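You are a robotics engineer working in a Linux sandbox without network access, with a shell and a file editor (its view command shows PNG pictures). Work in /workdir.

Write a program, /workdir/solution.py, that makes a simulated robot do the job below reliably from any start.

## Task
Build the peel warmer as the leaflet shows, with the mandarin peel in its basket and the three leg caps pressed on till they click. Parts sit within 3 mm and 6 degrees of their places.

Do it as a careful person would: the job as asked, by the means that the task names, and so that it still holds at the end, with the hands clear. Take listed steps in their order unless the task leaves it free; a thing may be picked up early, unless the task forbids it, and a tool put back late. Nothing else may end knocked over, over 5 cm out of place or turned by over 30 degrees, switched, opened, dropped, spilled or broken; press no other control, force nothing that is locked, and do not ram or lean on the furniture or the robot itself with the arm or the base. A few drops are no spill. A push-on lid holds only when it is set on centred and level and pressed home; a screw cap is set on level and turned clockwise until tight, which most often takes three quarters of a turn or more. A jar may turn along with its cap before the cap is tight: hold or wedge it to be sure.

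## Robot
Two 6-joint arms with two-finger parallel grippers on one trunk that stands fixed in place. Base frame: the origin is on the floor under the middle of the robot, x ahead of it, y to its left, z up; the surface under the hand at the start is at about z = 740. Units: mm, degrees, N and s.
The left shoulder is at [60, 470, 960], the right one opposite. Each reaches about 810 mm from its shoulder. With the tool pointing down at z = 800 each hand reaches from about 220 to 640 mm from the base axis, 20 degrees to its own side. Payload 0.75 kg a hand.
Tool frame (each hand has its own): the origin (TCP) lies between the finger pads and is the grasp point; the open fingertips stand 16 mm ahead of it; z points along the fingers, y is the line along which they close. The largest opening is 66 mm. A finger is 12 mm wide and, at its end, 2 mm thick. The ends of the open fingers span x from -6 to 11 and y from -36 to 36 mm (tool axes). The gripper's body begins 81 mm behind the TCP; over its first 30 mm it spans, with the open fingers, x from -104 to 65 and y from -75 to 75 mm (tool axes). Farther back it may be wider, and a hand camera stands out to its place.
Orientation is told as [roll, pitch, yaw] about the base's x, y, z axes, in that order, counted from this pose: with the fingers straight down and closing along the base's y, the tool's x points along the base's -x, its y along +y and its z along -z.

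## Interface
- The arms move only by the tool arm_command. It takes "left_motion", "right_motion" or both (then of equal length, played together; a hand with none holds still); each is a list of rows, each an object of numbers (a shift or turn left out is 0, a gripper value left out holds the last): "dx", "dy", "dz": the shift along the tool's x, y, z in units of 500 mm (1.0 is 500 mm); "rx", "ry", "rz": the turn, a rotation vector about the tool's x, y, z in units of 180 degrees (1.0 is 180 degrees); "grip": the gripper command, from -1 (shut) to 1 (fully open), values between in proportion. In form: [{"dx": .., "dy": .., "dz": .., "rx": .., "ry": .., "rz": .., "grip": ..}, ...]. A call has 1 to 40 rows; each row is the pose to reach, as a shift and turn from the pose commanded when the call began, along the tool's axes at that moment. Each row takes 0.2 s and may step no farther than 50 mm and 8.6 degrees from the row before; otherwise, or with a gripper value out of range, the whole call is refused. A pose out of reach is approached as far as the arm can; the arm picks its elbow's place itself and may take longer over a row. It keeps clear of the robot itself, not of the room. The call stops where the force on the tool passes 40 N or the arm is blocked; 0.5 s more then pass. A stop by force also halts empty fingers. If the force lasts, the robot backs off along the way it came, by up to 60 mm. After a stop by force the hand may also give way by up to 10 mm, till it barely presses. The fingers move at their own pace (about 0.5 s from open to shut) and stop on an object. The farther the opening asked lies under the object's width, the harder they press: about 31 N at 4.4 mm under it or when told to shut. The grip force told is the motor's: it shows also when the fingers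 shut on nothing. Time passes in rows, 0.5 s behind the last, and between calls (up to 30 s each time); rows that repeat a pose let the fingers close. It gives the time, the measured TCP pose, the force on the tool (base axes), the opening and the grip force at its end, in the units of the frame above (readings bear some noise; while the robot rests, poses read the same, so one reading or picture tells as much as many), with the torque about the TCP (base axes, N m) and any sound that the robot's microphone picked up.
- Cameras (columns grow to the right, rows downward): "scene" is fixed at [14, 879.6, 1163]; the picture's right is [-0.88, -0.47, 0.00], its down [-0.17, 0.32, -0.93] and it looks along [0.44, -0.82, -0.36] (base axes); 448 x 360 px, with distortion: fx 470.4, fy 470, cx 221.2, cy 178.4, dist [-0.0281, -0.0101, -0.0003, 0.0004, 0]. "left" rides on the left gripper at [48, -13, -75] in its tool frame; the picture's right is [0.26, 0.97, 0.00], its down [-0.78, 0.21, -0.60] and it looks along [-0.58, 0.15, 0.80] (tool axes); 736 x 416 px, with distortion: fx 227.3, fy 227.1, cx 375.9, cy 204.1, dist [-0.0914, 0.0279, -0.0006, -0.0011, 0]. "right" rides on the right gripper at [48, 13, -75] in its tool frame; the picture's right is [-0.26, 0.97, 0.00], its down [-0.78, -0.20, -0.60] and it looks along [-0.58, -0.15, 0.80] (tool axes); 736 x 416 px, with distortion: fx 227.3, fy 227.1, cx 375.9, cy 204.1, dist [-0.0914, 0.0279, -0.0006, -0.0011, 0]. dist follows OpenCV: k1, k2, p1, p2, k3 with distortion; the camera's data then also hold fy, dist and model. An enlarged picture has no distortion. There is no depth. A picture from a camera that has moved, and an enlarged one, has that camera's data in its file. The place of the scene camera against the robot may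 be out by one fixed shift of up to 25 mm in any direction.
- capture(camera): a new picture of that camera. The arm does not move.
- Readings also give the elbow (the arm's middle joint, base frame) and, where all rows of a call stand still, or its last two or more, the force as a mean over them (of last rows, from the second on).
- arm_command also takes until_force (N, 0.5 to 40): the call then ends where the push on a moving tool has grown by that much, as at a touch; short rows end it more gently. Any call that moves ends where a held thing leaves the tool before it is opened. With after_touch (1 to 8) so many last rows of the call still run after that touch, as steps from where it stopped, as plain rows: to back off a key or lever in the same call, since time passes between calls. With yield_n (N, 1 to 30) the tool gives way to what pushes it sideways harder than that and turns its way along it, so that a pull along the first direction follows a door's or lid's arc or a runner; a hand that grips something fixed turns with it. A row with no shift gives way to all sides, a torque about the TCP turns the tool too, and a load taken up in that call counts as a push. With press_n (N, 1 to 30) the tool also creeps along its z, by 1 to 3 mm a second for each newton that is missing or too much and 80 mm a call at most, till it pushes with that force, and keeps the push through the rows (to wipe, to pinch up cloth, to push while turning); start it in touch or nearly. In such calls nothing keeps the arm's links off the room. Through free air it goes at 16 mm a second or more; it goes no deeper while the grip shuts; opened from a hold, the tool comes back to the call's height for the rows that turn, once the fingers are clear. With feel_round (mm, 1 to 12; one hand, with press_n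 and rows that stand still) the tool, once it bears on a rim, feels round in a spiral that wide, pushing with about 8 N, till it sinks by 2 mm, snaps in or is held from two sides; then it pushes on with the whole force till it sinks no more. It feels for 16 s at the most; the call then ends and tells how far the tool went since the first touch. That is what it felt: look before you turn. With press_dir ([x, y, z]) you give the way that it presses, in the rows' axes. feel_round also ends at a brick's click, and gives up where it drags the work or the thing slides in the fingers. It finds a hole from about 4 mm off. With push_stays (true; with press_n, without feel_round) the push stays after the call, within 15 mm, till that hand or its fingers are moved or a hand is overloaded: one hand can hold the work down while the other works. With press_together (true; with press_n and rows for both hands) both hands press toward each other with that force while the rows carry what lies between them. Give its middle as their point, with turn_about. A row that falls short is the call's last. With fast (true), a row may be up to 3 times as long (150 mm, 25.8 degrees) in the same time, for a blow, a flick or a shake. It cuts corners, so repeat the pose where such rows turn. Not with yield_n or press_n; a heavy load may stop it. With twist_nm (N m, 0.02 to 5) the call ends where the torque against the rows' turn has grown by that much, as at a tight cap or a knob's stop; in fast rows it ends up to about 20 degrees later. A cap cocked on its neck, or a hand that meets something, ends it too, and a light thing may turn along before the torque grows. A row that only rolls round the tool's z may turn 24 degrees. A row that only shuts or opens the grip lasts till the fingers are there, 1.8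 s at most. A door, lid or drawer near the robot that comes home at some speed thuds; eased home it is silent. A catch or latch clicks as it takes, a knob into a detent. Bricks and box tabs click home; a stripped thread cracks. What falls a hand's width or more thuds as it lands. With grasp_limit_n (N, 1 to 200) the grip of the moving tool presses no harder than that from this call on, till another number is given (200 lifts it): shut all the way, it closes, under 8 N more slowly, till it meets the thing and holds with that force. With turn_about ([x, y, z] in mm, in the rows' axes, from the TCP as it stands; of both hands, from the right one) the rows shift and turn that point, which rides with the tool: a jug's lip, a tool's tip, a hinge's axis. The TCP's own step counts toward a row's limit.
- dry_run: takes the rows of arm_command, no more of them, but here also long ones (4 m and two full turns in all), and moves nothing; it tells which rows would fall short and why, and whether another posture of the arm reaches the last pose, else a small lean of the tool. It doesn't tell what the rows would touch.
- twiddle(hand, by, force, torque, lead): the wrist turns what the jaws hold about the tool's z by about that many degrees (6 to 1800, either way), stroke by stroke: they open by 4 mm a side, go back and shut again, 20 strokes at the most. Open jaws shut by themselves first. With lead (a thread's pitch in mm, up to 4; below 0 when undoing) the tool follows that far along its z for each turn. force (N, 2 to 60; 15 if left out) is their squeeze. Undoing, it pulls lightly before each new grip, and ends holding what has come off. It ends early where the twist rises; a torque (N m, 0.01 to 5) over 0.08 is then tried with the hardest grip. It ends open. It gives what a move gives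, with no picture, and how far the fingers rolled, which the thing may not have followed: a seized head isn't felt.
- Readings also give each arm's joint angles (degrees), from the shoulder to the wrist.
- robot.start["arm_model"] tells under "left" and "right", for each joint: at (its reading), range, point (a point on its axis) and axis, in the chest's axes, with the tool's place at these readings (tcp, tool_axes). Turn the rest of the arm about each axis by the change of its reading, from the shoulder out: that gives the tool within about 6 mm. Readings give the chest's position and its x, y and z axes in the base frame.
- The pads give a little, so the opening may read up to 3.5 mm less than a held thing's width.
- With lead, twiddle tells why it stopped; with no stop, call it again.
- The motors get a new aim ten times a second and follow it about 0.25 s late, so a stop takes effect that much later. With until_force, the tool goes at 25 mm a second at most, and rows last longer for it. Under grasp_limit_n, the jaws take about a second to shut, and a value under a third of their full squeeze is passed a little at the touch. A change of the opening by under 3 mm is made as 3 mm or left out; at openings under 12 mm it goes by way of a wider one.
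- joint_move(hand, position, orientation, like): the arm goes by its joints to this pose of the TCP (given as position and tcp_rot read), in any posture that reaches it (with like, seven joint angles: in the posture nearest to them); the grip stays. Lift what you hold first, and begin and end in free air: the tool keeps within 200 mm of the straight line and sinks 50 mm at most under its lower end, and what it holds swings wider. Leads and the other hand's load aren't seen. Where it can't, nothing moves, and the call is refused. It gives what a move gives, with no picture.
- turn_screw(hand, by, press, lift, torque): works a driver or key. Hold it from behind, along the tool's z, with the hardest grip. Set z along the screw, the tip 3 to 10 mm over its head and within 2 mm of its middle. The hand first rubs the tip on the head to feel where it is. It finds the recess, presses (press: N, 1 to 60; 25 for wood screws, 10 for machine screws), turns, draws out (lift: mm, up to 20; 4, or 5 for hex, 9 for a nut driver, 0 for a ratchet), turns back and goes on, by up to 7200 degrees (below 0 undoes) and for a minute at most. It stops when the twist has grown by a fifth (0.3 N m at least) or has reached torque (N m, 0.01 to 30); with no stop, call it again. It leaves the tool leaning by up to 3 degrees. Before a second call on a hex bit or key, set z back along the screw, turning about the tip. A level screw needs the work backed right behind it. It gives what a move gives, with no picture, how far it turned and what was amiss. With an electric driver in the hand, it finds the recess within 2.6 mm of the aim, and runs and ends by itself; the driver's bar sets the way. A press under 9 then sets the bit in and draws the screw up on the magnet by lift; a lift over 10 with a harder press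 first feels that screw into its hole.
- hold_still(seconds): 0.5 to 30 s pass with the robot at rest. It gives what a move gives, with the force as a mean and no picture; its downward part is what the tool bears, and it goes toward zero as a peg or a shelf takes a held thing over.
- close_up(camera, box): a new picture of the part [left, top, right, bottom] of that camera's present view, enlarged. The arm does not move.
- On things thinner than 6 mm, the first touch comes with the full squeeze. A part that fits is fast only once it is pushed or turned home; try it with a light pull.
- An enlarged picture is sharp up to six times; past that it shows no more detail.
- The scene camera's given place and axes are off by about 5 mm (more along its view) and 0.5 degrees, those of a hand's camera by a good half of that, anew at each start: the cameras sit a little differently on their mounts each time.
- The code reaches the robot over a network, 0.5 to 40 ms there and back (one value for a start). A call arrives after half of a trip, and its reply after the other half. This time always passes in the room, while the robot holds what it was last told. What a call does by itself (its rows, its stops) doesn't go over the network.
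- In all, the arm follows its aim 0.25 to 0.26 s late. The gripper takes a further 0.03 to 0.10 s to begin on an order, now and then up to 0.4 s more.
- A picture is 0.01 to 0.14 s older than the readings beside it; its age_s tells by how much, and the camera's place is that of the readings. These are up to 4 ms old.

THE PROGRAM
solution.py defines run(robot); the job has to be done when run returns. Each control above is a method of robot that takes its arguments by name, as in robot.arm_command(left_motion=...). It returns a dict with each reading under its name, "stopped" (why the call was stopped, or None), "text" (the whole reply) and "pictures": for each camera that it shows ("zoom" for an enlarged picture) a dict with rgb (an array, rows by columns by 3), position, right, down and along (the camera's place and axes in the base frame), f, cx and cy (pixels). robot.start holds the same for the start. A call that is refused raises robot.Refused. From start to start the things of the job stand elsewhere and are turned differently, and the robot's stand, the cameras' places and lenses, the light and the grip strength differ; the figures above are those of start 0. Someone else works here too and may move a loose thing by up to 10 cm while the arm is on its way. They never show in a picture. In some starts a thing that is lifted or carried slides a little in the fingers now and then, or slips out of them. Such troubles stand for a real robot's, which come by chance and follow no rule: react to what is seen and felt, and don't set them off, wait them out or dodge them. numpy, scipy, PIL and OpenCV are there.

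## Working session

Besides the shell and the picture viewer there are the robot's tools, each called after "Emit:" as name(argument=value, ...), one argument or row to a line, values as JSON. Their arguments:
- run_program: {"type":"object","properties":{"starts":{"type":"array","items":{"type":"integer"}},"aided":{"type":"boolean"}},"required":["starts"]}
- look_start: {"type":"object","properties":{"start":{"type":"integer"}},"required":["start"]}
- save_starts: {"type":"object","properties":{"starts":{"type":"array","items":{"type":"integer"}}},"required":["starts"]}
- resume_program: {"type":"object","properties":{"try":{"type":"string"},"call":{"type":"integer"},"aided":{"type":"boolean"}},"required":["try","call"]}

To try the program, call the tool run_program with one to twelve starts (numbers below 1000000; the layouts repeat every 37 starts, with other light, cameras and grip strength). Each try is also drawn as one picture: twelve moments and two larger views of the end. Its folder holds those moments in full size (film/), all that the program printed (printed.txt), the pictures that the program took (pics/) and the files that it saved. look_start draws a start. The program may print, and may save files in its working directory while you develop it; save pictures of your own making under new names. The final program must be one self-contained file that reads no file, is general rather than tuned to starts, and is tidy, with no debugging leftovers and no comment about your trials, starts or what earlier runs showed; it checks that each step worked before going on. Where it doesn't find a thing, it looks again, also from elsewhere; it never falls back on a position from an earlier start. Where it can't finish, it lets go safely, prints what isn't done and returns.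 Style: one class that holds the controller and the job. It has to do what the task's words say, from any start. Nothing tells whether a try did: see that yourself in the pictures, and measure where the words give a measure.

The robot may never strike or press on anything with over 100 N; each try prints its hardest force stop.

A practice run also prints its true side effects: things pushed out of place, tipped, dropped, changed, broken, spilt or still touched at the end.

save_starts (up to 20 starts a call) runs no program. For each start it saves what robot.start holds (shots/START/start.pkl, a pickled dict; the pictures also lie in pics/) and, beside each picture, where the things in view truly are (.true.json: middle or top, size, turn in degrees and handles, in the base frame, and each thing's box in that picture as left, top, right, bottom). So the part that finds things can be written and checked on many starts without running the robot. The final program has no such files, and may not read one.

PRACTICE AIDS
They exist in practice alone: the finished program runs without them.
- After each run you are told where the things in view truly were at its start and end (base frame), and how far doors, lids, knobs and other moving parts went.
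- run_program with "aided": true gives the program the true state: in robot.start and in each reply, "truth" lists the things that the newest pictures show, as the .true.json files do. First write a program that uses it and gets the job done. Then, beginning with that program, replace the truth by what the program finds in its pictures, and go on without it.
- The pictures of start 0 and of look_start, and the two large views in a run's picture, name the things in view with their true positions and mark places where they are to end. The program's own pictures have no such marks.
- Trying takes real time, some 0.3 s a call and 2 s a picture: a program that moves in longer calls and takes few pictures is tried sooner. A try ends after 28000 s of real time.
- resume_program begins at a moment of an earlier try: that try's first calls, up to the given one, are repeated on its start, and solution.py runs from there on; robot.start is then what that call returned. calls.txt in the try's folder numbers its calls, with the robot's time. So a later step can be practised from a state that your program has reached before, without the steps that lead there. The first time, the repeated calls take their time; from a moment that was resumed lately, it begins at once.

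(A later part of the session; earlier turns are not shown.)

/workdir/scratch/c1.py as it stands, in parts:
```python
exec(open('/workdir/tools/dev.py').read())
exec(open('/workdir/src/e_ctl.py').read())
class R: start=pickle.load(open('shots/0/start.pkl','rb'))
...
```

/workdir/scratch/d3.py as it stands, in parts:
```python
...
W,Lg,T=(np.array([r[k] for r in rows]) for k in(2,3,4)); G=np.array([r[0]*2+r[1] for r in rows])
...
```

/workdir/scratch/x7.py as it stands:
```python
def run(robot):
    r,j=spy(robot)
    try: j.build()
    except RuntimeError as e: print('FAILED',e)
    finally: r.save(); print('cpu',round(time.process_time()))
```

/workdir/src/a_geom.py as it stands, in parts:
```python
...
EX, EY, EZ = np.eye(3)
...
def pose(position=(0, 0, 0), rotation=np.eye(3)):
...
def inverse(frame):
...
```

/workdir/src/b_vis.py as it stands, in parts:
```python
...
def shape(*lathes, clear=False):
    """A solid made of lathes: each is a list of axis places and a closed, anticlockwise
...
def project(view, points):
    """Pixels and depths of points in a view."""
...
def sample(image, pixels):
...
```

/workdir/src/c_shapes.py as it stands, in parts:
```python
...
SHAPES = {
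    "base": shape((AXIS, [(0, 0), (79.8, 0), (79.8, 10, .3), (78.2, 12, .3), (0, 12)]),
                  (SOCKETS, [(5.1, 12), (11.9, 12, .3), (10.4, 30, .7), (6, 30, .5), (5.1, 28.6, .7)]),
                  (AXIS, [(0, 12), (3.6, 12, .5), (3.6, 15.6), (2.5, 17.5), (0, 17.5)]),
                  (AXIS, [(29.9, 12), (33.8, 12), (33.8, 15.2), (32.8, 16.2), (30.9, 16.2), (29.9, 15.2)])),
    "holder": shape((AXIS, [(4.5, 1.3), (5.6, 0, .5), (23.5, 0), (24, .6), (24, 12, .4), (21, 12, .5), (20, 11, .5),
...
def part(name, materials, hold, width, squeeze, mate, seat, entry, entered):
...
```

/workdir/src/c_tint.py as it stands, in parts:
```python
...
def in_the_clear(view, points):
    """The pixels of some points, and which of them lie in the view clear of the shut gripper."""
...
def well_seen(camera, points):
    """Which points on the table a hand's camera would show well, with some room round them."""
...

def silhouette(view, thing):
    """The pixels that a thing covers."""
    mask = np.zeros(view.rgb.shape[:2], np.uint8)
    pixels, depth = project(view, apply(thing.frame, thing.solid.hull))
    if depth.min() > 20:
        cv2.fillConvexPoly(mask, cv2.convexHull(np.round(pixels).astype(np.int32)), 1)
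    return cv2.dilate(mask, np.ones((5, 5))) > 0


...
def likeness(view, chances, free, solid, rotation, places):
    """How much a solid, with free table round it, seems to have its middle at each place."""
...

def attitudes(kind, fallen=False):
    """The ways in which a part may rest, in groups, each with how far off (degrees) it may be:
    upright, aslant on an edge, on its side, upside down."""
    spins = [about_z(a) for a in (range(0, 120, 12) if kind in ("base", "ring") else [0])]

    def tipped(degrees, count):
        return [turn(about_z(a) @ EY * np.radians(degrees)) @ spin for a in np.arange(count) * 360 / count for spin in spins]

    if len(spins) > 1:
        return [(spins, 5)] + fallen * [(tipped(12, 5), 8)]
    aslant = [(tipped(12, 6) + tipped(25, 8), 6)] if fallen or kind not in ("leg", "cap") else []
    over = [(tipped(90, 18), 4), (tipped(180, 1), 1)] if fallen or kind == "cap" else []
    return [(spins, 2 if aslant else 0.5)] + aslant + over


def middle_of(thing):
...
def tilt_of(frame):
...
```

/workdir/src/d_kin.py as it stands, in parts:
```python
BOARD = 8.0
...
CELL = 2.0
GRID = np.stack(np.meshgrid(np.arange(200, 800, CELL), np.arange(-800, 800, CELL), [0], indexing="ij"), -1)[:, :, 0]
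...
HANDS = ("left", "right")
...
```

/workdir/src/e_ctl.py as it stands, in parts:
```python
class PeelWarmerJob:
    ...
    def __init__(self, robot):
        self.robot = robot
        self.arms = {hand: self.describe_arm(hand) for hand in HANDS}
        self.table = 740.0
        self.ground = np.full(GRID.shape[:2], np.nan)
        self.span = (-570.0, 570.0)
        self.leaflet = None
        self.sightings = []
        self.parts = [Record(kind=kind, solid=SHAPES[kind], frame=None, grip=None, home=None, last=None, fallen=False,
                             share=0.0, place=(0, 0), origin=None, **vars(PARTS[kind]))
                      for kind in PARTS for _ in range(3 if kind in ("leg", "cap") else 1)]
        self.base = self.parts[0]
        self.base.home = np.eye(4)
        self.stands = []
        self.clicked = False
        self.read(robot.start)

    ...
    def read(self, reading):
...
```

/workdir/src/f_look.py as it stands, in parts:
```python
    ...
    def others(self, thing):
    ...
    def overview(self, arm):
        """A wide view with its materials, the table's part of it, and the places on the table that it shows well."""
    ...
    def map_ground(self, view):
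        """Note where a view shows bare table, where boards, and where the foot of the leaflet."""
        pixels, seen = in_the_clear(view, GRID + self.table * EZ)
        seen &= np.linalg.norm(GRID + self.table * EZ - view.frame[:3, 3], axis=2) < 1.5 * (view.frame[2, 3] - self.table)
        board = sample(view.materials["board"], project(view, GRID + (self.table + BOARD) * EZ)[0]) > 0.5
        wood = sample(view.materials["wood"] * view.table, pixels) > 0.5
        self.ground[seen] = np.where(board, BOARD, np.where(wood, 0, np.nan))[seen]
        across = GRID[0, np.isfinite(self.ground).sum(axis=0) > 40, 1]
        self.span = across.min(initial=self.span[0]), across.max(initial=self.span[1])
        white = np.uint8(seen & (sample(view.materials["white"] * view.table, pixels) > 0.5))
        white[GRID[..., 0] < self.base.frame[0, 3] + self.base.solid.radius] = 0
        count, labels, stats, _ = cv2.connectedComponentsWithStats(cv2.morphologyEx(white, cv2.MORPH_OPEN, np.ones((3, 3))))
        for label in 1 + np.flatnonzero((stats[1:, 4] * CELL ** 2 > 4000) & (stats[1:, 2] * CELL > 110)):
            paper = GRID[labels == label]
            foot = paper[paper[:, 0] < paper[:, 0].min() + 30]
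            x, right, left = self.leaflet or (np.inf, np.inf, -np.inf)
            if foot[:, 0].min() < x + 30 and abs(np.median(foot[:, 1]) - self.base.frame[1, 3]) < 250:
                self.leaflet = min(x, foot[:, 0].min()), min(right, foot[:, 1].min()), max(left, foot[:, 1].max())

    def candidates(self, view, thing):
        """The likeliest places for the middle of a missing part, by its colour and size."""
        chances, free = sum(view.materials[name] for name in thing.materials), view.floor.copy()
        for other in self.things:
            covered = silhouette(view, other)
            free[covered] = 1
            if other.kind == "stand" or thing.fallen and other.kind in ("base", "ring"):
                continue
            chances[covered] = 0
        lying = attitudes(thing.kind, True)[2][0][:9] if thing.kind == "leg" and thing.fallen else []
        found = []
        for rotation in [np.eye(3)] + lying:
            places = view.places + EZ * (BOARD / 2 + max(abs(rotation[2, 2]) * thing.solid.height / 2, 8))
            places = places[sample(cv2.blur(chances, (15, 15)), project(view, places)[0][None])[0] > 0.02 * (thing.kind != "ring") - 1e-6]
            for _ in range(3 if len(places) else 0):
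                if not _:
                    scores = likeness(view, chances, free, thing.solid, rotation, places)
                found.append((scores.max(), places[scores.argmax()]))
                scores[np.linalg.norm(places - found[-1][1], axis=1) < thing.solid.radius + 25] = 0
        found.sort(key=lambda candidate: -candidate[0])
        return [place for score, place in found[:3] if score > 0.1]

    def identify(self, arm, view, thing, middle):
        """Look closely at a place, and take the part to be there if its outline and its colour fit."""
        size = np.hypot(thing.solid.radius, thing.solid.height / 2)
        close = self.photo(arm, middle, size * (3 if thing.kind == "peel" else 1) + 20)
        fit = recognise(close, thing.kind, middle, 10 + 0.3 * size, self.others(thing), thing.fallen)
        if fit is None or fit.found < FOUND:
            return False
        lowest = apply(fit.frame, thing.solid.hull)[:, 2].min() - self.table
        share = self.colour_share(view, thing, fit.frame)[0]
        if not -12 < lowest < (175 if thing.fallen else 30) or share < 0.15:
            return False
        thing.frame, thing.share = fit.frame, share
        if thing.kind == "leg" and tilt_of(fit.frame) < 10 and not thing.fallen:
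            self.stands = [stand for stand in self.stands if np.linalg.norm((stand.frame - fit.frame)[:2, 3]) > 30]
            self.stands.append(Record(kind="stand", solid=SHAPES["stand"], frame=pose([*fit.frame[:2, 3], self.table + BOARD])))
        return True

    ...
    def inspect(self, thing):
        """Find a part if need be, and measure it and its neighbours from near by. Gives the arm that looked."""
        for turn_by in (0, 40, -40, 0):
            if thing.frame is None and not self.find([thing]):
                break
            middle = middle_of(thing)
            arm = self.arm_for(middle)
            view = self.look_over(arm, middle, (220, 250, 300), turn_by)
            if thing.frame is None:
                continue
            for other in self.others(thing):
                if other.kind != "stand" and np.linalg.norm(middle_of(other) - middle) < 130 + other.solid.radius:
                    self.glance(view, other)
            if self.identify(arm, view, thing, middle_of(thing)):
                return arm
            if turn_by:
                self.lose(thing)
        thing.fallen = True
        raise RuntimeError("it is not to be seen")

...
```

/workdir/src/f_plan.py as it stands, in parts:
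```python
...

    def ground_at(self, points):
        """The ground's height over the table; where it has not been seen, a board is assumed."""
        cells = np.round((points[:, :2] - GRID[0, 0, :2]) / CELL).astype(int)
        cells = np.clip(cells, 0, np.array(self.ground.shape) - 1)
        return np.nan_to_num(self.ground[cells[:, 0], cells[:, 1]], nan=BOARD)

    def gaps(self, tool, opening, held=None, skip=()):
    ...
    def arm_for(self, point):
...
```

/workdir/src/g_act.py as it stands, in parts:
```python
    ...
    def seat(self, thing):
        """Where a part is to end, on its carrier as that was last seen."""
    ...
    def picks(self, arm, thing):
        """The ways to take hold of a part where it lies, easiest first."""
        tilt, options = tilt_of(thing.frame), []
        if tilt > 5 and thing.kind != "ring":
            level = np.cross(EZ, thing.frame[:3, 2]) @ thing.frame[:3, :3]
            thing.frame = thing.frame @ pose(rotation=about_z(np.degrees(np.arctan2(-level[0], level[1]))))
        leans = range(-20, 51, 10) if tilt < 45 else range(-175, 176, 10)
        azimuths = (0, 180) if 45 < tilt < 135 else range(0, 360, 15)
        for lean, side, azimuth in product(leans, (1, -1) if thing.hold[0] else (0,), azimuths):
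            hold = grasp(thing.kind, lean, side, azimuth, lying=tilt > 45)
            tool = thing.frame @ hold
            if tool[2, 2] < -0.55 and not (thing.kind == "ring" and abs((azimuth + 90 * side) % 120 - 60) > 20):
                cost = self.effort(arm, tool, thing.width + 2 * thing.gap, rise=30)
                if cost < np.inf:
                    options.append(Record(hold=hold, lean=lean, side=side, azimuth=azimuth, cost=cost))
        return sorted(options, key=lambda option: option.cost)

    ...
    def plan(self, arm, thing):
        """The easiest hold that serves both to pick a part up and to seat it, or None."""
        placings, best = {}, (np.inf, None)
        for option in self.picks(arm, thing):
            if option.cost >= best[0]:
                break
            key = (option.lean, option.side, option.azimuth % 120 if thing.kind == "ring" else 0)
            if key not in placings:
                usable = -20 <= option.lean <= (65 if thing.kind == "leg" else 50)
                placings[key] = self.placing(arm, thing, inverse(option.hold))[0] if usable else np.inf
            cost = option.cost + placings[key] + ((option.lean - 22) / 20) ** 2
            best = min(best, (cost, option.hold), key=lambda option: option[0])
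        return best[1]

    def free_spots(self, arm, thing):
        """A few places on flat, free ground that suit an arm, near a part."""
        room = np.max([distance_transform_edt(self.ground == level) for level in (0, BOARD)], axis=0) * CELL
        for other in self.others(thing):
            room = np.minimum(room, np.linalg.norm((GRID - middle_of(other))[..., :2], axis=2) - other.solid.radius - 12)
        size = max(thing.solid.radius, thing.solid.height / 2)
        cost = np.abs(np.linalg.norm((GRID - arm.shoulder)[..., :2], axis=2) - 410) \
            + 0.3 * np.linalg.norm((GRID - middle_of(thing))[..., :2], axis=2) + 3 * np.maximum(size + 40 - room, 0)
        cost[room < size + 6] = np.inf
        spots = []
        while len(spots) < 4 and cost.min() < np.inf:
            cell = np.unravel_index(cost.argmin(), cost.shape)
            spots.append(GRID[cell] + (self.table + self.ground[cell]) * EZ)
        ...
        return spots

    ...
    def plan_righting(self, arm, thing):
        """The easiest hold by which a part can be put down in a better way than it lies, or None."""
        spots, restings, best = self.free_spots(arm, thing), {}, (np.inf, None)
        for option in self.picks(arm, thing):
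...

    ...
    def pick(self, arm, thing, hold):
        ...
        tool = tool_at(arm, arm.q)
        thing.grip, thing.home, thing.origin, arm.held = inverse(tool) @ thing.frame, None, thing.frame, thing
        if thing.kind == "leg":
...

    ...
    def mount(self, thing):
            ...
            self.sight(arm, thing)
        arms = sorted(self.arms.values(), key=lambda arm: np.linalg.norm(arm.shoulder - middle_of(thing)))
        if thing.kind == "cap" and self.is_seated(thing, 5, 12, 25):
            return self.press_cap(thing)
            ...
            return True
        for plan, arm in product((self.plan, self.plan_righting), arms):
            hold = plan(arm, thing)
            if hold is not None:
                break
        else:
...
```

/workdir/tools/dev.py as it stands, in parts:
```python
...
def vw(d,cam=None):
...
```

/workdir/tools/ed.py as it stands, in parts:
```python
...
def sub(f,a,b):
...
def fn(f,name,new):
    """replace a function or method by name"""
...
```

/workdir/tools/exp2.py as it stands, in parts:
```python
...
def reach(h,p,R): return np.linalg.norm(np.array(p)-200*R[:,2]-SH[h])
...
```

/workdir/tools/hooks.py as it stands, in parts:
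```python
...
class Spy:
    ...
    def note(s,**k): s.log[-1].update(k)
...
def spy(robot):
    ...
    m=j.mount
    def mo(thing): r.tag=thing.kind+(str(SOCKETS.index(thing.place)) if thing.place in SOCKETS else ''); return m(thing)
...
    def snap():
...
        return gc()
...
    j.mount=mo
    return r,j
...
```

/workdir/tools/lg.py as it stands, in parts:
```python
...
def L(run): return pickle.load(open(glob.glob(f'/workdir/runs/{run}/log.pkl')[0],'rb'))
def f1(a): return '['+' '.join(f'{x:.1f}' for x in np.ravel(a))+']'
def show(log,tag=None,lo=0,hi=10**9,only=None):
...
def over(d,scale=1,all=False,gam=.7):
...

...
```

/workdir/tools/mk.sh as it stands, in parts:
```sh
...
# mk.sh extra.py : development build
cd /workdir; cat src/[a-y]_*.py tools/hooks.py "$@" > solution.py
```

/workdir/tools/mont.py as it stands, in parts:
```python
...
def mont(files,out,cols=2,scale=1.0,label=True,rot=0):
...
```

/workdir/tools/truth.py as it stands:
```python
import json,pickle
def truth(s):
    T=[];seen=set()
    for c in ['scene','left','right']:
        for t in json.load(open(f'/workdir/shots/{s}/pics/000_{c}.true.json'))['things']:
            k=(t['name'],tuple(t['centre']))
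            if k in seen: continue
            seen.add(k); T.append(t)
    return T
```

Emit:
run_program(
  starts=[2,7,23,29],
)

```text
start 2: the program ran to its end; ended at 1186 s after 1143 calls; force stops 0; side effects: none; picture: runs/025_start2/film.png
truly, at the start (base frame, mm): peel warmer base middle [535.0, -35.0, 755.0], turned -90.0 degrees; tealight holder middle [346.0, 156.0, 754.0], turned -168.0 degrees; tealight middle [521.0, 213.0, 756.0], turned 1.0 degrees; glass chimney middle [405.0, 354.0, 774.0], turned 98.0 degrees; brass leg middle [437.0, 158.0, 807.0], turned -92.0 degrees; brass leg middle [502.0, 156.0, 807.0], turned -92.0 degrees; brass leg middle [567.0, 154.0, 807.0], turned -92.0 degrees; pot ring middle [517.0, 315.0, 759.0], turned -92.0 degrees; copper pot middle [560.0, -208.0, 776.0], turned -90.0 degrees; steeping basket middle [651.0, -383.0, 769.0], turned 170.0 degrees; mandarin peel middle [366.0, -152.0, 758.0], turned 151.0 degrees; copper lid middle [457.0, -280.0, 764.0], turned -90.0 degrees; leg cap middle [421.0, -501.0, 749.0], turned 8.0 degrees; leg cap middle [445.0, -208.0, 757.0], turned 53.0 degrees; leg cap middle [506.0, -446.0, 757.0], turned -44.0 degrees; peel warmer parts board middle [461.0, 272.0, 753.0], turned -92.0 degrees
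truly, at the end (base frame, mm): peel warmer base middle [535.0, -35.0, 755.0], turned -90.0 degrees; tealight holder middle [535.0, -35.0, 758.0], turned 131.0 degrees; tealight middle [536.0, -35.0, 767.0], turned 60.0 degrees; glass chimney middle [535.0, -35.0, 778.0], turned -27.0 degrees; brass leg middle [597.0, -35.0, 811.0], turned -179.0 degrees; brass leg middle [504.0, -89.0, 812.0], turned -170.0 degrees; brass leg middle [504.0, 19.0, 811.0], turned -100.0 degrees; pot ring middle [530.0, -43.0, 856.0], turned 150.0 degrees; copper pot middle [535.0, -34.0, 850.0], turned -102.0 degrees; steeping basket middle [534.0, -35.0, 867.0], turned -166.0 degrees; copper lid middle [534.0, -35.0, 898.0], turned 1.0 degrees; leg cap middle [597.0, -35.0, 869.0], turned -100.0 degrees; leg cap middle [504.0, 19.0, 869.0], turned -9.0 degrees; leg cap middle [504.0, -89.0, 869.0], turned -6.0 degrees; peel warmer parts board middle [485.0, -300.0, 744.0], turned -90.0 degrees; peel warmer parts board middle [461.0, 273.0, 753.0], turned -92.0 degrees
leg cap: there is no way to take it
leg cap: not seated yet
leg cap: it is not where it was
leg cap: not seated yet
copper pot: it is not where it was
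mandarin peel: it is not where it was
mandarin peel: it is not where it was
cpu 115

start 7: the program ran to its end; ended at 1198 s after 1199 calls; force stops 0; side effects: none; picture: runs/025_start7/film.png
truly, at the start (base frame, mm): peel warmer base middle [448.0, 71.0, 755.0], turned 3.0 degrees; tealight holder middle [355.0, 208.0, 754.0], turned -123.0 degrees; tealight middle [303.0, 282.0, 756.0], turned -57.0 degrees; glass chimney middle [280.0, 418.0, 772.0], turned -29.0 degrees; brass leg middle [415.0, 215.0, 807.0], turned -90.0 degrees; brass leg middle [480.0, 215.0, 807.0], turned -90.0 degrees; brass leg middle [545.0, 215.0, 807.0], turned -90.0 degrees; pot ring middle [489.0, 375.0, 759.0], turned -90.0 degrees; copper pot middle [517.0, -97.0, 776.0], turned -91.0 degrees; steeping basket middle [518.0, -305.0, 772.0], turned -65.0 degrees; mandarin peel middle [368.0, -255.0, 758.0], turned 8.0 degrees; copper lid middle [413.0, -168.0, 764.0], turned -91.0 degrees; leg cap middle [329.0, -387.0, 749.0], turned -177.0 degrees; leg cap middle [389.0, -334.0, 757.0], turned 29.0 degrees; leg cap middle [276.0, -66.0, 749.0], turned -106.0 degrees; peel warmer parts board middle [441.0, -188.0, 744.0], turned -91.0 degrees
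truly, at the end (base frame, mm): peel warmer base middle [448.0, 71.0, 755.0], turned 3.0 degrees; tealight holder middle [448.0, 71.0, 758.0], turned 174.0 degrees; tealight middle [449.0, 71.0, 767.0], turned -47.0 degrees; glass chimney middle [280.0, 418.0, 772.0], turned -29.0 degrees; brass leg middle [415.0, 215.0, 807.0], turned -90.0 degrees; brass leg middle [480.0, 215.0, 807.0], turned -90.0 degrees; brass leg middle [545.0, 215.0, 807.0], turned -90.0 degrees; pot ring middle [489.0, 375.0, 759.0], turned -90.0 degrees; copper pot middle [517.0, -97.0, 776.0], turned -91.0 degrees; steeping basket middle [518.0, -305.0, 772.0], turned -65.0 degrees; mandarin peel middle [368.0, -255.0, 758.0], turned 8.0 degrees; copper lid middle [413.0, -168.0, 764.0], turned -91.0 degrees; leg cap middle [329.0, -387.0, 749.0], turned -177.0 degrees; leg cap middle [389.0, -334.0, 757.0], turned 29.0 degrees; leg cap middle [276.0, -66.0, 749.0], turned -106.0 degrees; peel warmer parts board middle [435.0, 330.0, 753.0], turned -90.0 degrees
glass chimney: it is not to be seen
glass chimney: it is not to be seen
glass chimney: it is not to be seen
glass chimney: it is not to be seen
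glass chimney: it is not to be seen
glass chimney: it is not to be seen
glass chimney: it is not to be seen
glass chimney: it is not to be seen
glass chimney: it is not to be seen
FAILED the glass chimney could not be fitted
cpu 340

start 23: the program ran to its end; ended at 358 s after 305 calls; force stops 0; side effects: none; picture: runs/025_start23/film.png
truly, at the start (base frame, mm): peel warmer base middle [588.0, -37.0, 755.0], turned -97.0 degrees; tealight holder middle [452.0, 110.0, 754.0], turned -72.0 degrees; tealight middle [396.0, 208.0, 756.0], turned -20.0 degrees; glass chimney middle [404.0, 323.0, 774.0], turned -117.0 degrees; brass leg middle [515.0, 115.0, 807.0], turned -90.0 degrees; brass leg middle [580.0, 115.0, 807.0], turned -90.0 degrees; brass leg middle [645.0, 115.0, 807.0], turned -90.0 degrees; pot ring middle [589.0, 275.0, 759.0], turned -90.0 degrees; copper pot middle [610.0, -208.0, 776.0], turned -90.0 degrees; steeping basket middle [611.0, -315.0, 772.0], turned 0.0 degrees; mandarin peel middle [528.0, -186.0, 758.0], turned -88.0 degrees; copper lid middle [383.0, -256.0, 763.0], turned -8.0 degrees; leg cap middle [510.0, -368.0, 757.0], turned 117.0 degrees; leg cap middle [410.0, -128.0, 749.0], turned 4.0 degrees; leg cap middle [467.0, -454.0, 757.0], turned -99.0 degrees; peel warmer parts board middle [535.0, -300.0, 744.0], turned -90.0 degrees
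truly, at the end (base frame, mm): peel warmer base middle [588.0, -37.0, 755.0], turned -97.0 degrees; tealight holder middle [588.0, -37.0, 758.0], turned -55.0 degrees; tealight middle [589.0, -36.0, 767.0], turned -110.0 degrees; glass chimney middle [405.0, 324.0, 774.0], turned -115.0 degrees; brass leg middle [515.0, 115.0, 807.0], turned -90.0 degrees; brass leg middle [580.0, 115.0, 807.0], turned -90.0 degrees; brass leg middle [645.0, 115.0, 807.0], turned -90.0 degrees; pot ring middle [589.0, 275.0, 759.0], turned -90.0 degrees; copper pot middle [610.0, -208.0, 776.0], turned -90.0 degrees; steeping basket middle [611.0, -315.0, 772.0], turned 0.0 degrees; mandarin peel middle [528.0, -186.0, 758.0], turned -88.0 degrees; copper lid middle [383.0, -256.0, 763.0], turned -8.0 degrees; leg cap middle [510.0, -368.0, 757.0], turned 117.0 degrees; leg cap middle [410.0, -128.0, 749.0], turned 4.0 degrees; leg cap middle [467.0, -454.0, 757.0], turned -99.0 degrees; peel warmer parts board middle [535.0, 230.0, 753.0], turned -90.0 degrees
glass chimney: stopped in row 6 (left hand): the held thing left the tool; the commanded pose is now the measured one
glass chimney: there is no way to take it
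glass chimney: there is no way to take it
glass chimney: there is no way to take it
glass chimney: there is no way to take it
glass chimney: there is no way to take it
glass chimney: there is no way to take it
glass chimney: there is no way to take it
glass chimney: there is no way to take it
FAILED the glass chimney could not be fitted
cpu 60

start 29: the program ran to its end; ended at 1023 s after 866 calls; force stops 0; side effects: none; picture: runs/025_start29/film.png
truly, at the start (base frame, mm): peel warmer base middle [528.0, -87.0, 755.0], turned -84.0 degrees; tealight holder middle [375.0, 185.0, 754.0], turned -176.0 degrees; tealight middle [544.0, 127.0, 756.0], turned 15.0 degrees; glass chimney middle [360.0, 279.0, 774.0], turned -68.0 degrees; brass leg middle [465.0, 78.0, 807.0], turned -91.0 degrees; brass leg middle [530.0, 77.0, 807.0], turned -91.0 degrees; brass leg middle [595.0, 75.0, 807.0], turned -91.0 degrees; pot ring middle [542.0, 236.0, 759.0], turned -91.0 degrees; copper pot middle [576.0, -271.0, 776.0], turned -81.0 degrees; steeping basket middle [591.0, -485.0, 772.0], turned -142.0 degrees; mandarin peel middle [397.0, -488.0, 758.0], turned -123.0 degrees; copper lid middle [396.0, -395.0, 764.0], turned 65.0 degrees; leg cap middle [419.0, -226.0, 757.0], turned 170.0 degrees; leg cap middle [378.0, -176.0, 749.0], turned -7.0 degrees; leg cap middle [512.0, -557.0, 749.0], turned -3.0 degrees; peel warmer parts board middle [485.0, -350.0, 744.0], turned -90.0 degrees
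truly, at the end (base frame, mm): peel warmer base middle [528.0, -87.0, 755.0], turned -84.0 degrees; tealight holder middle [528.0, -88.0, 758.0], turned 62.0 degrees; tealight middle [529.0, -88.0, 767.0], turned 44.0 degrees; glass chimney middle [528.0, -87.0, 778.0], turned -14.0 degrees; brass leg middle [590.0, -81.0, 811.0], turned -98.0 degrees; brass leg middle [503.0, -144.0, 812.0], turned -15.0 degrees; brass leg middle [491.0, -38.0, 812.0], turned -86.0 degrees; pot ring middle [524.0, -96.0, 856.0], turned 157.0 degrees; copper pot middle [576.0, -271.0, 776.0], turned -81.0 degrees; steeping basket middle [591.0, -485.0, 772.0], turned -142.0 degrees; mandarin peel middle [397.0, -488.0, 758.0], turned -123.0 degrees; copper lid middle [396.0, -395.0, 764.0], turned 65.0 degrees; leg cap middle [491.0, -38.0, 869.0], turned 103.0 degrees; leg cap middle [590.0, -81.0, 869.0], turned -180.0 degrees; leg cap middle [512.0, -557.0, 749.0], turned -3.0 degrees; peel warmer parts board middle [485.0, -350.0, 744.0], turned -90.0 degrees
tealight holder: it cannot be seated as it lies in the fingers
pot ring: it is not seen in the fingers
leg cap: not seated yet
leg cap: not seated yet
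leg cap: not seated yet
leg cap: not seated yet
leg cap: there is no way to take it
leg cap: there is no way to take it
leg cap: there is no way to take it
leg cap: there is no way to take it
leg cap: there is no way to take it
leg cap: there is no way to take it
leg cap: there is no way to take it
leg cap: there is no way to take it
leg cap: there is no way to take it
FAILED the leg cap could not be fitted
cpu 83
```

```bash
cd /workdir && cat > scratch/e1.py <<'E'
exec(open('/workdir/tools/ed.py').read())
sub('tools/hooks.py',"""else ''); return m(thing)
""","""else ''); return m(thing)
    gc=j.get_clear
    def snap():
        keep=('arms','table','ground','span','leaflet','parts','base','stands')
        n=sum('snap' in d for d in r.log)
        if n<8: r.note(snap=pickle.dumps({k:getattr(j,k) for k in keep}))
        return gc()
    j.get_clear=snap
""")
open('tools/lg.py','a').write('''
def job(log,i=-1):
    ns={}; exec(''.join(open(f).read() for f in sorted(glob.glob('/workdir/src/[a-y]_*.py'))),globals())
    d=[d for d in log if 'snap' in d][i]; j=object.__new__(PeelWarmerJob); j.__dict__.update(pickle.loads(d['snap'])); return j
''')
E
python3 scratch/e1.py; cat > scratch/s1.py <<'E'
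exec(open('/workdir/tools/lg.py').read())
log=L('025_start7')
P=np.array([276,421,772.])
C=[i for i,d in enumerate(log) if d['call']=='capture' and 'cam' in d and well_seen(d['cam'],P)]
R=[i for i,d in enumerate(log) if 'rec' in d and d['rec'][0]=='chimney' and np.linalg.norm(d['rec'][1]-P)<45]
print(C,R)
for i in R[:5]: print(f1(log[i]['rec'][1]),end=' '); show(log,None,i,i)
ims=[]
for i in C[:3]:
    v=vw(log[i]); u=project(v,P)[0].astype(int); im=np.pad(v.rgb,((80,80),(140,140),(0,0)))[u[1]:u[1]+160,u[0]:u[0]+280]; ims.append(cv2.resize(im,(442,250)))
ims+=[cv2.resize(over(log[i]),(442,250)) for i in R[:3]]
mont(ims,'/workdir/scratch/o.png',3)
E
python3 scratch/s1.py
```

```text
[115, 310, 397, 484, 571, 658, 772, 857, 1021, 1106, 1191] [75, 286, 372, 459, 546, 633, 717, 773, 802, 858, 887, 966, 1022, 1051, 1107, 1136, 1192]
[316.0 436.0 774.5] 75 0 close find/survey rec chimney [312.2 414.9 750.1] tilt24 f0.15
[292.0 428.0 774.5] 286 0 close inspect/find/survey rec chimney [269.2 423.3 744.0] tilt25 f0.20
[316.0 436.0 774.5] 372 0 close inspect/find/survey rec chimney [353.0 431.5 778.1] tilt91 f0.17
[316.0 440.0 774.5] 459 0 close inspect/find/survey rec chimney [301.8 430.5 778.8] tilt90 f0.17
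[316.0 440.0 774.5] 546 0 close inspect/find/survey rec chimney [312.0 456.0 751.6] tilt26 f0.19
```

View /workdir/scratch/o.png

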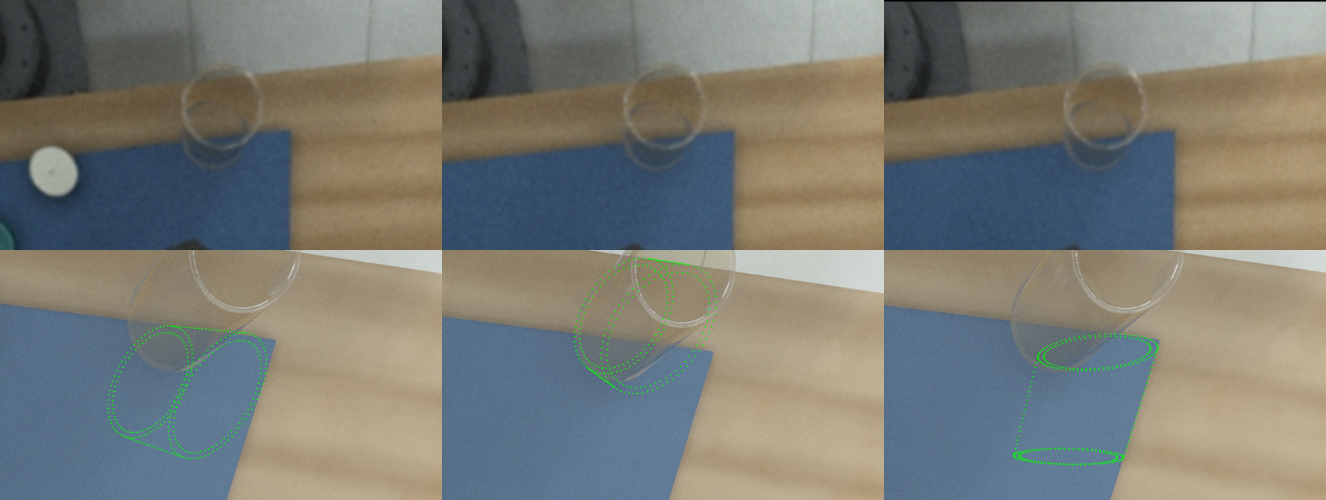

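```bash
cd /workdir && cat > scratch/s2.py <<'E'
exec(open('/workdir/tools/lg.py').read())
from truth import truth
def rim_likeness(view, solid, places, k=7, dil=3):
    light = view.tone.sum(axis=2) / 3
    lines = cv2.dilate(cv2.morphologyEx(light, cv2.MORPH_TOPHAT, np.ones((k, k))), np.ones((dil, dil)))
    phi = np.arange(24) * np.pi / 12
    circle = np.c_[np.cos(phi), np.sin(phi), 0 * phi]
    on, within, beyond = (sample(lines, project(view, places[:, None] + EZ * solid.height / 2 + circle * (solid.radius + d))[0]) for d in (-1.5, -10, 7))
    return np.clip(on - np.maximum(within, beyond), -0.05, 0.05).mean(axis=1) * 20
res=[]
for r in sorted(glob.glob('runs/02[345]_*')):
    s=int(r.split('start')[1]); log=L(r[5:]); T=[t for t in truth(s) if 'chimney' in t['name']]
    if not T: continue
    P=np.array(T[0]['centre'],float); out=[]; false=[]
    for i,d in enumerate(log):
        if d['tag'] not in('','holder','tealight'): break
        if d['call']=='capture' and 'cam' in d and 'survey' in d['stack']:
            v=vw(d); pl=GRID[::2,::2].reshape(-1,3)+EZ*770; px,seen=in_the_clear(v,pl)
            pl=pl[seen&(np.linalg.norm(pl-v.frame[:3,3],axis=1)<1.45*(v.frame[2,3]-740)+30)&(pl[:,0]<P[0]+330)]
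            sc=rim_likeness(v,SHAPES['chimney'],pl); near=np.linalg.norm((pl-P)[:,:2],axis=1)<30
            if well_seen(v.frame,P): out.append((round(float(sc[near].max()),2),round(float(sc[~near].max()),2)))
            else: false.append(round(float(sc[~near].max()),2))
    print(r[5:],out,'other',max(false))
E
python3 scratch/s2.py
```

```text
023_start1 [(0.88, 0.23), (0.37, 0.23), (0.53, 0.24)] other 0.95
023_start22 [(0.95, 0.24), (1.0, 0.26), (0.87, 0.19), (0.92, 0.46)] other 0.56
023_start3 [(0.96, 0.35), (0.44, 0.27)] other 0.31
023_start9 [(0.96, 0.2), (0.83, 0.28)] other 0.46
024_start17 [(0.71, 0.27)] other 0.46
024_start2 [(0.84, 0.49), (0.89, 0.28), (0.9, 0.4)] other 0.42
024_start23 [(0.85, 0.35), (0.96, 0.27), (0.82, 0.28)] other 0.54
024_start29 [(0.94, 0.25)] other 0.49
024_start5 [(0.73, 0.33)] other 0.45
024_start7 [] other 0.53
025_start2 [(1.0, 0.23), (1.0, 0.26), (0.86, 0.31)] other 0.48
025_start23 [(0.55, 0.44), (0.53, 0.23), (0.91, 0.32)] other 0.66
025_start29 [(0.85, 0.4)] other 0.58
025_start7 [(0.72, 0.17)] other 0.42
```

```bash
cd /workdir && cat > scratch/e1.py <<'E'
exec(open('/workdir/tools/ed.py').read())
sub('c_tint.py','''def attitudes(''','''def rim_likeness(view, solid, places):
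    """How much the bright rim of a clear tube seems to stand over each place for its middle."""
    lines = cv2.dilate(cv2.morphologyEx(view.tone.mean(axis=2), cv2.MORPH_TOPHAT, np.ones((7, 7))), np.ones((3, 3)))
    phi = np.arange(24) * np.pi / 12
    tops, circle = places[:, None] + EZ * solid.height / 2, np.c_[np.cos(phi), np.sin(phi), 0 * phi]
    on, within, beyond = (sample(lines, project(view, tops + circle * (solid.radius + d))[0]) for d in (-1.5, -10, 7))
    return np.clip(20 * (on - np.maximum(within, beyond)), -1, 1).mean(axis=1)


def best_places(places, scores, apart):
    """The three best of some places, each with its score, that lie well apart."""
    best = []
    while len(best) < 3 and scores.max(initial=0) > 0:
        best.append((scores.max(), places[scores.argmax()]))
        scores = scores * (np.linalg.norm(places - best[-1][1], axis=1) > apart)
    return best


def attitudes(''')
fn('f_look.py','candidates','''
    def candidates(self, view, thing):
        """The likeliest places for the middle of a missing part, by its colour and size, or by its glass rim."""
        chances, free = sum(view.materials[name] for name in thing.materials), view.floor.copy()
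        for other in self.things:
            covered = silhouette(view, other)
            free[covered] = 1
            if other.kind != "stand" and not (thing.fallen and other.kind in ("base", "ring")):
                chances[covered] = 0
        solid, near, found = thing.solid, cv2.blur(chances, (15, 15)), []
        lying = attitudes(thing.kind, True)[2][0][:9] if thing.kind == "leg" and thing.fallen else []
        for rotation in [np.eye(3)] + lying if len(view.places) else []:
            places = view.places + EZ * (BOARD / 2 + max(abs(rotation[2, 2]) * solid.height / 2, 8))
            if solid.clear:
                found += best_places(places, rim_likeness(view, solid, places) - 0.25, solid.radius + 25)
            if thing.kind != "ring":
                places = places[sample(near, project(view, places)[0][None])[0] > 0.02]
            if len(places) and (thing.fallen or not solid.clear):
                found += best_places(places, likeness(view, chances, free, solid, rotation, places), solid.radius + 25)
        found.sort(key=lambda candidate: -candidate[0])
        return [place for score, place in found[:3] if score > 0.1]
''')
sub('f_look.py','''        if not -12 < lowest < (175 if thing.fallen else 30) or share < 0.15:
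            return False
        thing.frame, thing.share = fit.frame, share
''','''        if not -12 < lowest < (175 if thing.fallen else 30) or share < 0.15 and not thing.solid.clear:
            return False
        thing.frame, thing.share = fit.frame, share
''')
sub('g_act.py','leans = range(-20, 51, 10) if tilt < 45 else range(-175, 176, 10)','leans = (-20, -10, 0, 10, 20, 30, 40, 45, 50, 55, 60) if tilt < 45 else range(-175, 176, 5)')
sub('g_act.py','if tool[2, 2] < -0.55 and not','if tool[2, 2] < -0.48 and not')
sub('g_act.py','''usable = -20 <= option.lean <= (65 if thing.kind == "leg" else 50)''','''usable = -20 <= option.lean <= (70 if thing.kind == "leg" else 60)''')
sub('g_act.py','''to seat it, or None."""''','''to seat it: its cost, and the hold."""''')
sub('g_act.py','''than it lies, or None."""''','''or place: its cost, and the hold."""''')
s=open('src/g_act.py').read(); s=s.replace('''option.hold), key=lambda option: option[0])
        return best[1]''','''option.hold), key=lambda option: option[0])
        return best'''); open('src/g_act.py','w').write(s)
sub('g_act.py','''        """A few places on flat, free ground that suit an arm, near a part."""
''','''        """A few places on flat, free ground near a part, within an arm's reach. For an upright part they suit the
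        arm that is nearer to its seat."""
        taker = self.arm_for(self.seat(thing)[:3, 3]) if tilt_of(thing.origin) < 45 else arm
        own, other, moved = (np.linalg.norm((GRID - point)[..., :2], axis=2)
                             for point in (arm.shoulder, taker.shoulder, thing.origin[:3, 3]))
''')
sub('g_act.py','''        for other in self.others(thing):
            room = np.minimum(room, np.linalg.norm((GRID - middle_of(other))[..., :2], axis=2) - other.solid.radius - 12)
        size = max(thing.solid.radius, thing.solid.height / 2)
        cost = np.abs(np.linalg.norm((GRID - arm.shoulder)[..., :2], axis=2) - 410) \\
            + 0.3 * np.linalg.norm((GRID - middle_of(thing))[..., :2], axis=2) + 3 * np.maximum(size + 40 - room, 0)
''','''        for near in self.others(thing):
            room = np.minimum(room, np.linalg.norm((GRID - middle_of(near))[..., :2], axis=2) - near.solid.radius - 12)
        size = max(thing.solid.radius, thing.solid.height / 2)
        cost = np.abs(other - 410) + 3 * np.maximum(own - 600, 0) + 0.3 * moved + 3 * np.maximum(size + 40 - room, 0)
''')
sub('g_act.py','''thing.grip, thing.home, thing.origin, arm.held = inverse(tool) @ thing.frame, None, thing.frame, thing''','''thing.grip, thing.origin, arm.held = inverse(tool) @ thing.frame, thing.frame, thing''')
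sub('g_act.py','''        arms = sorted(self.arms.values(), key=lambda arm: np.linalg.norm(arm.shoulder - middle_of(thing)))
''','')
sub('g_act.py','''        for plan, arm in product((self.plan, self.plan_righting), arms):
            hold = plan(arm, thing)
            if hold is not None:
''','''        thing.origin = thing.frame
        for plan in (self.plan, self.plan_righting):
            _, hold, arm = min(((*plan(arm, thing), arm) for arm in self.arms.values()), key=lambda option: option[0])
            if hold is not None:
''')
E
python3 scratch/e1.py && tools/mk.sh scratch/x7.py && python3 -c "import solution"
cat > scratch/s1.py <<'E'
exec(open('/workdir/tools/lg.py').read())
exec(''.join(open(f).read() for f in sorted(glob.glob('/workdir/src/[a-y]_*.py'))))
log=L('025_start29')
j=object.__new__(PeelWarmerJob); j.table=740.; j.ground=np.full(GRID.shape[:2],np.nan); j.span=(-570.,570.); j.leaflet=None
j.base=Record(frame=pose([528,-87,740]),solid=SHAPES['base']); arms={h:Record(wood=None) for h in HANDS}; last=None
for i,d in enumerate(log):
    if d['call']=='capture' and 'survey' in d['stack']:
        j.photo=lambda arm: vw(d); v=j.overview(arms[d['h']]); j.map_ground(v)
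        if (j.span,j.leaflet)!=last: print(i,j.span,j.leaflet); last=j.span,j.leaflet
g=np.where(np.isnan(j.ground),0,np.where(j.ground>0,255,120)).astype(np.uint8)[::-1,::-1]
mont([np.dstack([g]*3),cv2.resize(over(log[[i for i,d in enumerate(log) if d['call']=='capture'][-1]]),(530,300))],'/workdir/scratch/o.png',2)
E
python3 scratch/s1.py
```

```text
62 (np.float64(-570.0), np.float64(570.0)) (np.float64(648.0), np.float64(-264.0), np.float64(-46.0))
81 (np.float64(-570.0), np.float64(614.0)) (np.float64(648.0), np.float64(-264.0), np.float64(-46.0))
93 (np.float64(-608.0), np.float64(614.0)) (np.float64(648.0), np.float64(-264.0), np.float64(-46.0))
414 (np.float64(-608.0), np.float64(614.0)) (np.float64(648.0), np.float64(-264.0), np.float64(114.0))
805 (np.float64(-732.0), np.float64(614.0)) (np.float64(648.0), np.float64(-264.0), np.float64(114.0))
812 (np.float64(-752.0), np.float64(614.0)) (np.float64(648.0), np.float64(-264.0), np.float64(114.0))
826 (np.float64(-754.0), np.float64(614.0)) (np.float64(648.0), np.float64(-264.0), np.float64(114.0))
```

View /workdir/scratch/o.png

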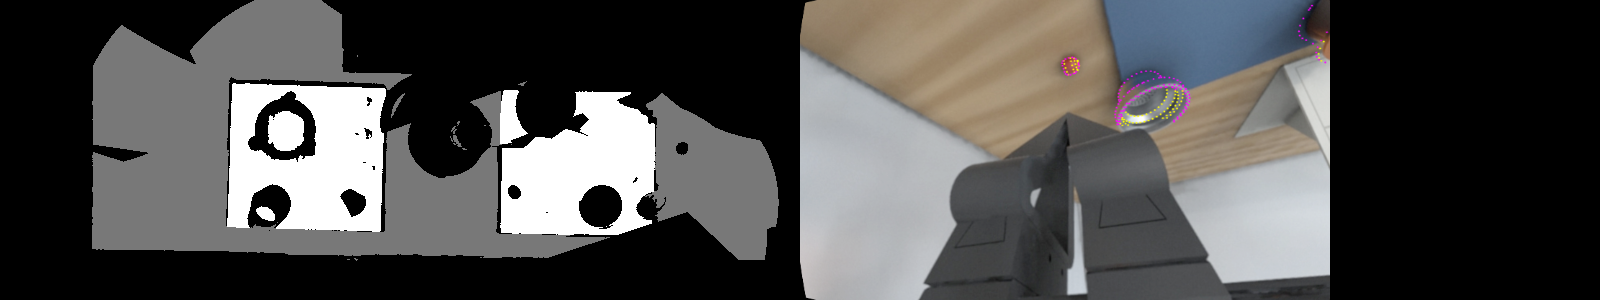

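```bash
cd /workdir && cat > scratch/e1.py <<'E'
exec(open('/workdir/tools/ed.py').read())
sub('c_tint.py','''def silhouette(''','''def relief_of(ground):
    """The ground's height everywhere: a board's within each board's rectangle, and wherever no bare table is near."""
    raised = np.uint8(distance_transform_edt(ground != 0) * CELL > 25)
    boards = cv2.morphologyEx(np.uint8(ground == BOARD), cv2.MORPH_OPEN, np.ones((5, 5)))
    for contour in cv2.findContours(boards, cv2.RETR_EXTERNAL, cv2.CHAIN_APPROX_SIMPLE)[0]:
        cv2.fillConvexPoly(raised, np.int32(np.round(cv2.boxPoints(cv2.minAreaRect(contour)))), 1)
    return np.where(np.isnan(ground), BOARD * cv2.dilate(raised, np.ones((3, 3))), ground)


def silhouette(''')
sub('e_ctl.py','''        self.span = (''','''        self.relief = np.full(GRID.shape[:2], BOARD)
        self.span = (''')
sub('f_look.py','''        across = GRID[0,''','''        self.relief = relief_of(self.ground)
        across = GRID[0,''')
fn('f_plan.py','ground_at','''
    def ground_at(self, points):
        """The ground's height over the table."""
        cells = np.round((points[:, :2] - GRID[0, 0, :2]) / CELL).astype(int)
        return self.relief[tuple(np.clip(cells, 0, np.array(self.relief.shape) - 1).T)]
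''')
sub('tools/hooks.py',"'ground','span'","'ground','relief','span'")
E
python3 scratch/e1.py && tools/mk.sh scratch/x7.py && python3 -c "import solution"
```

```text
(no output)
```

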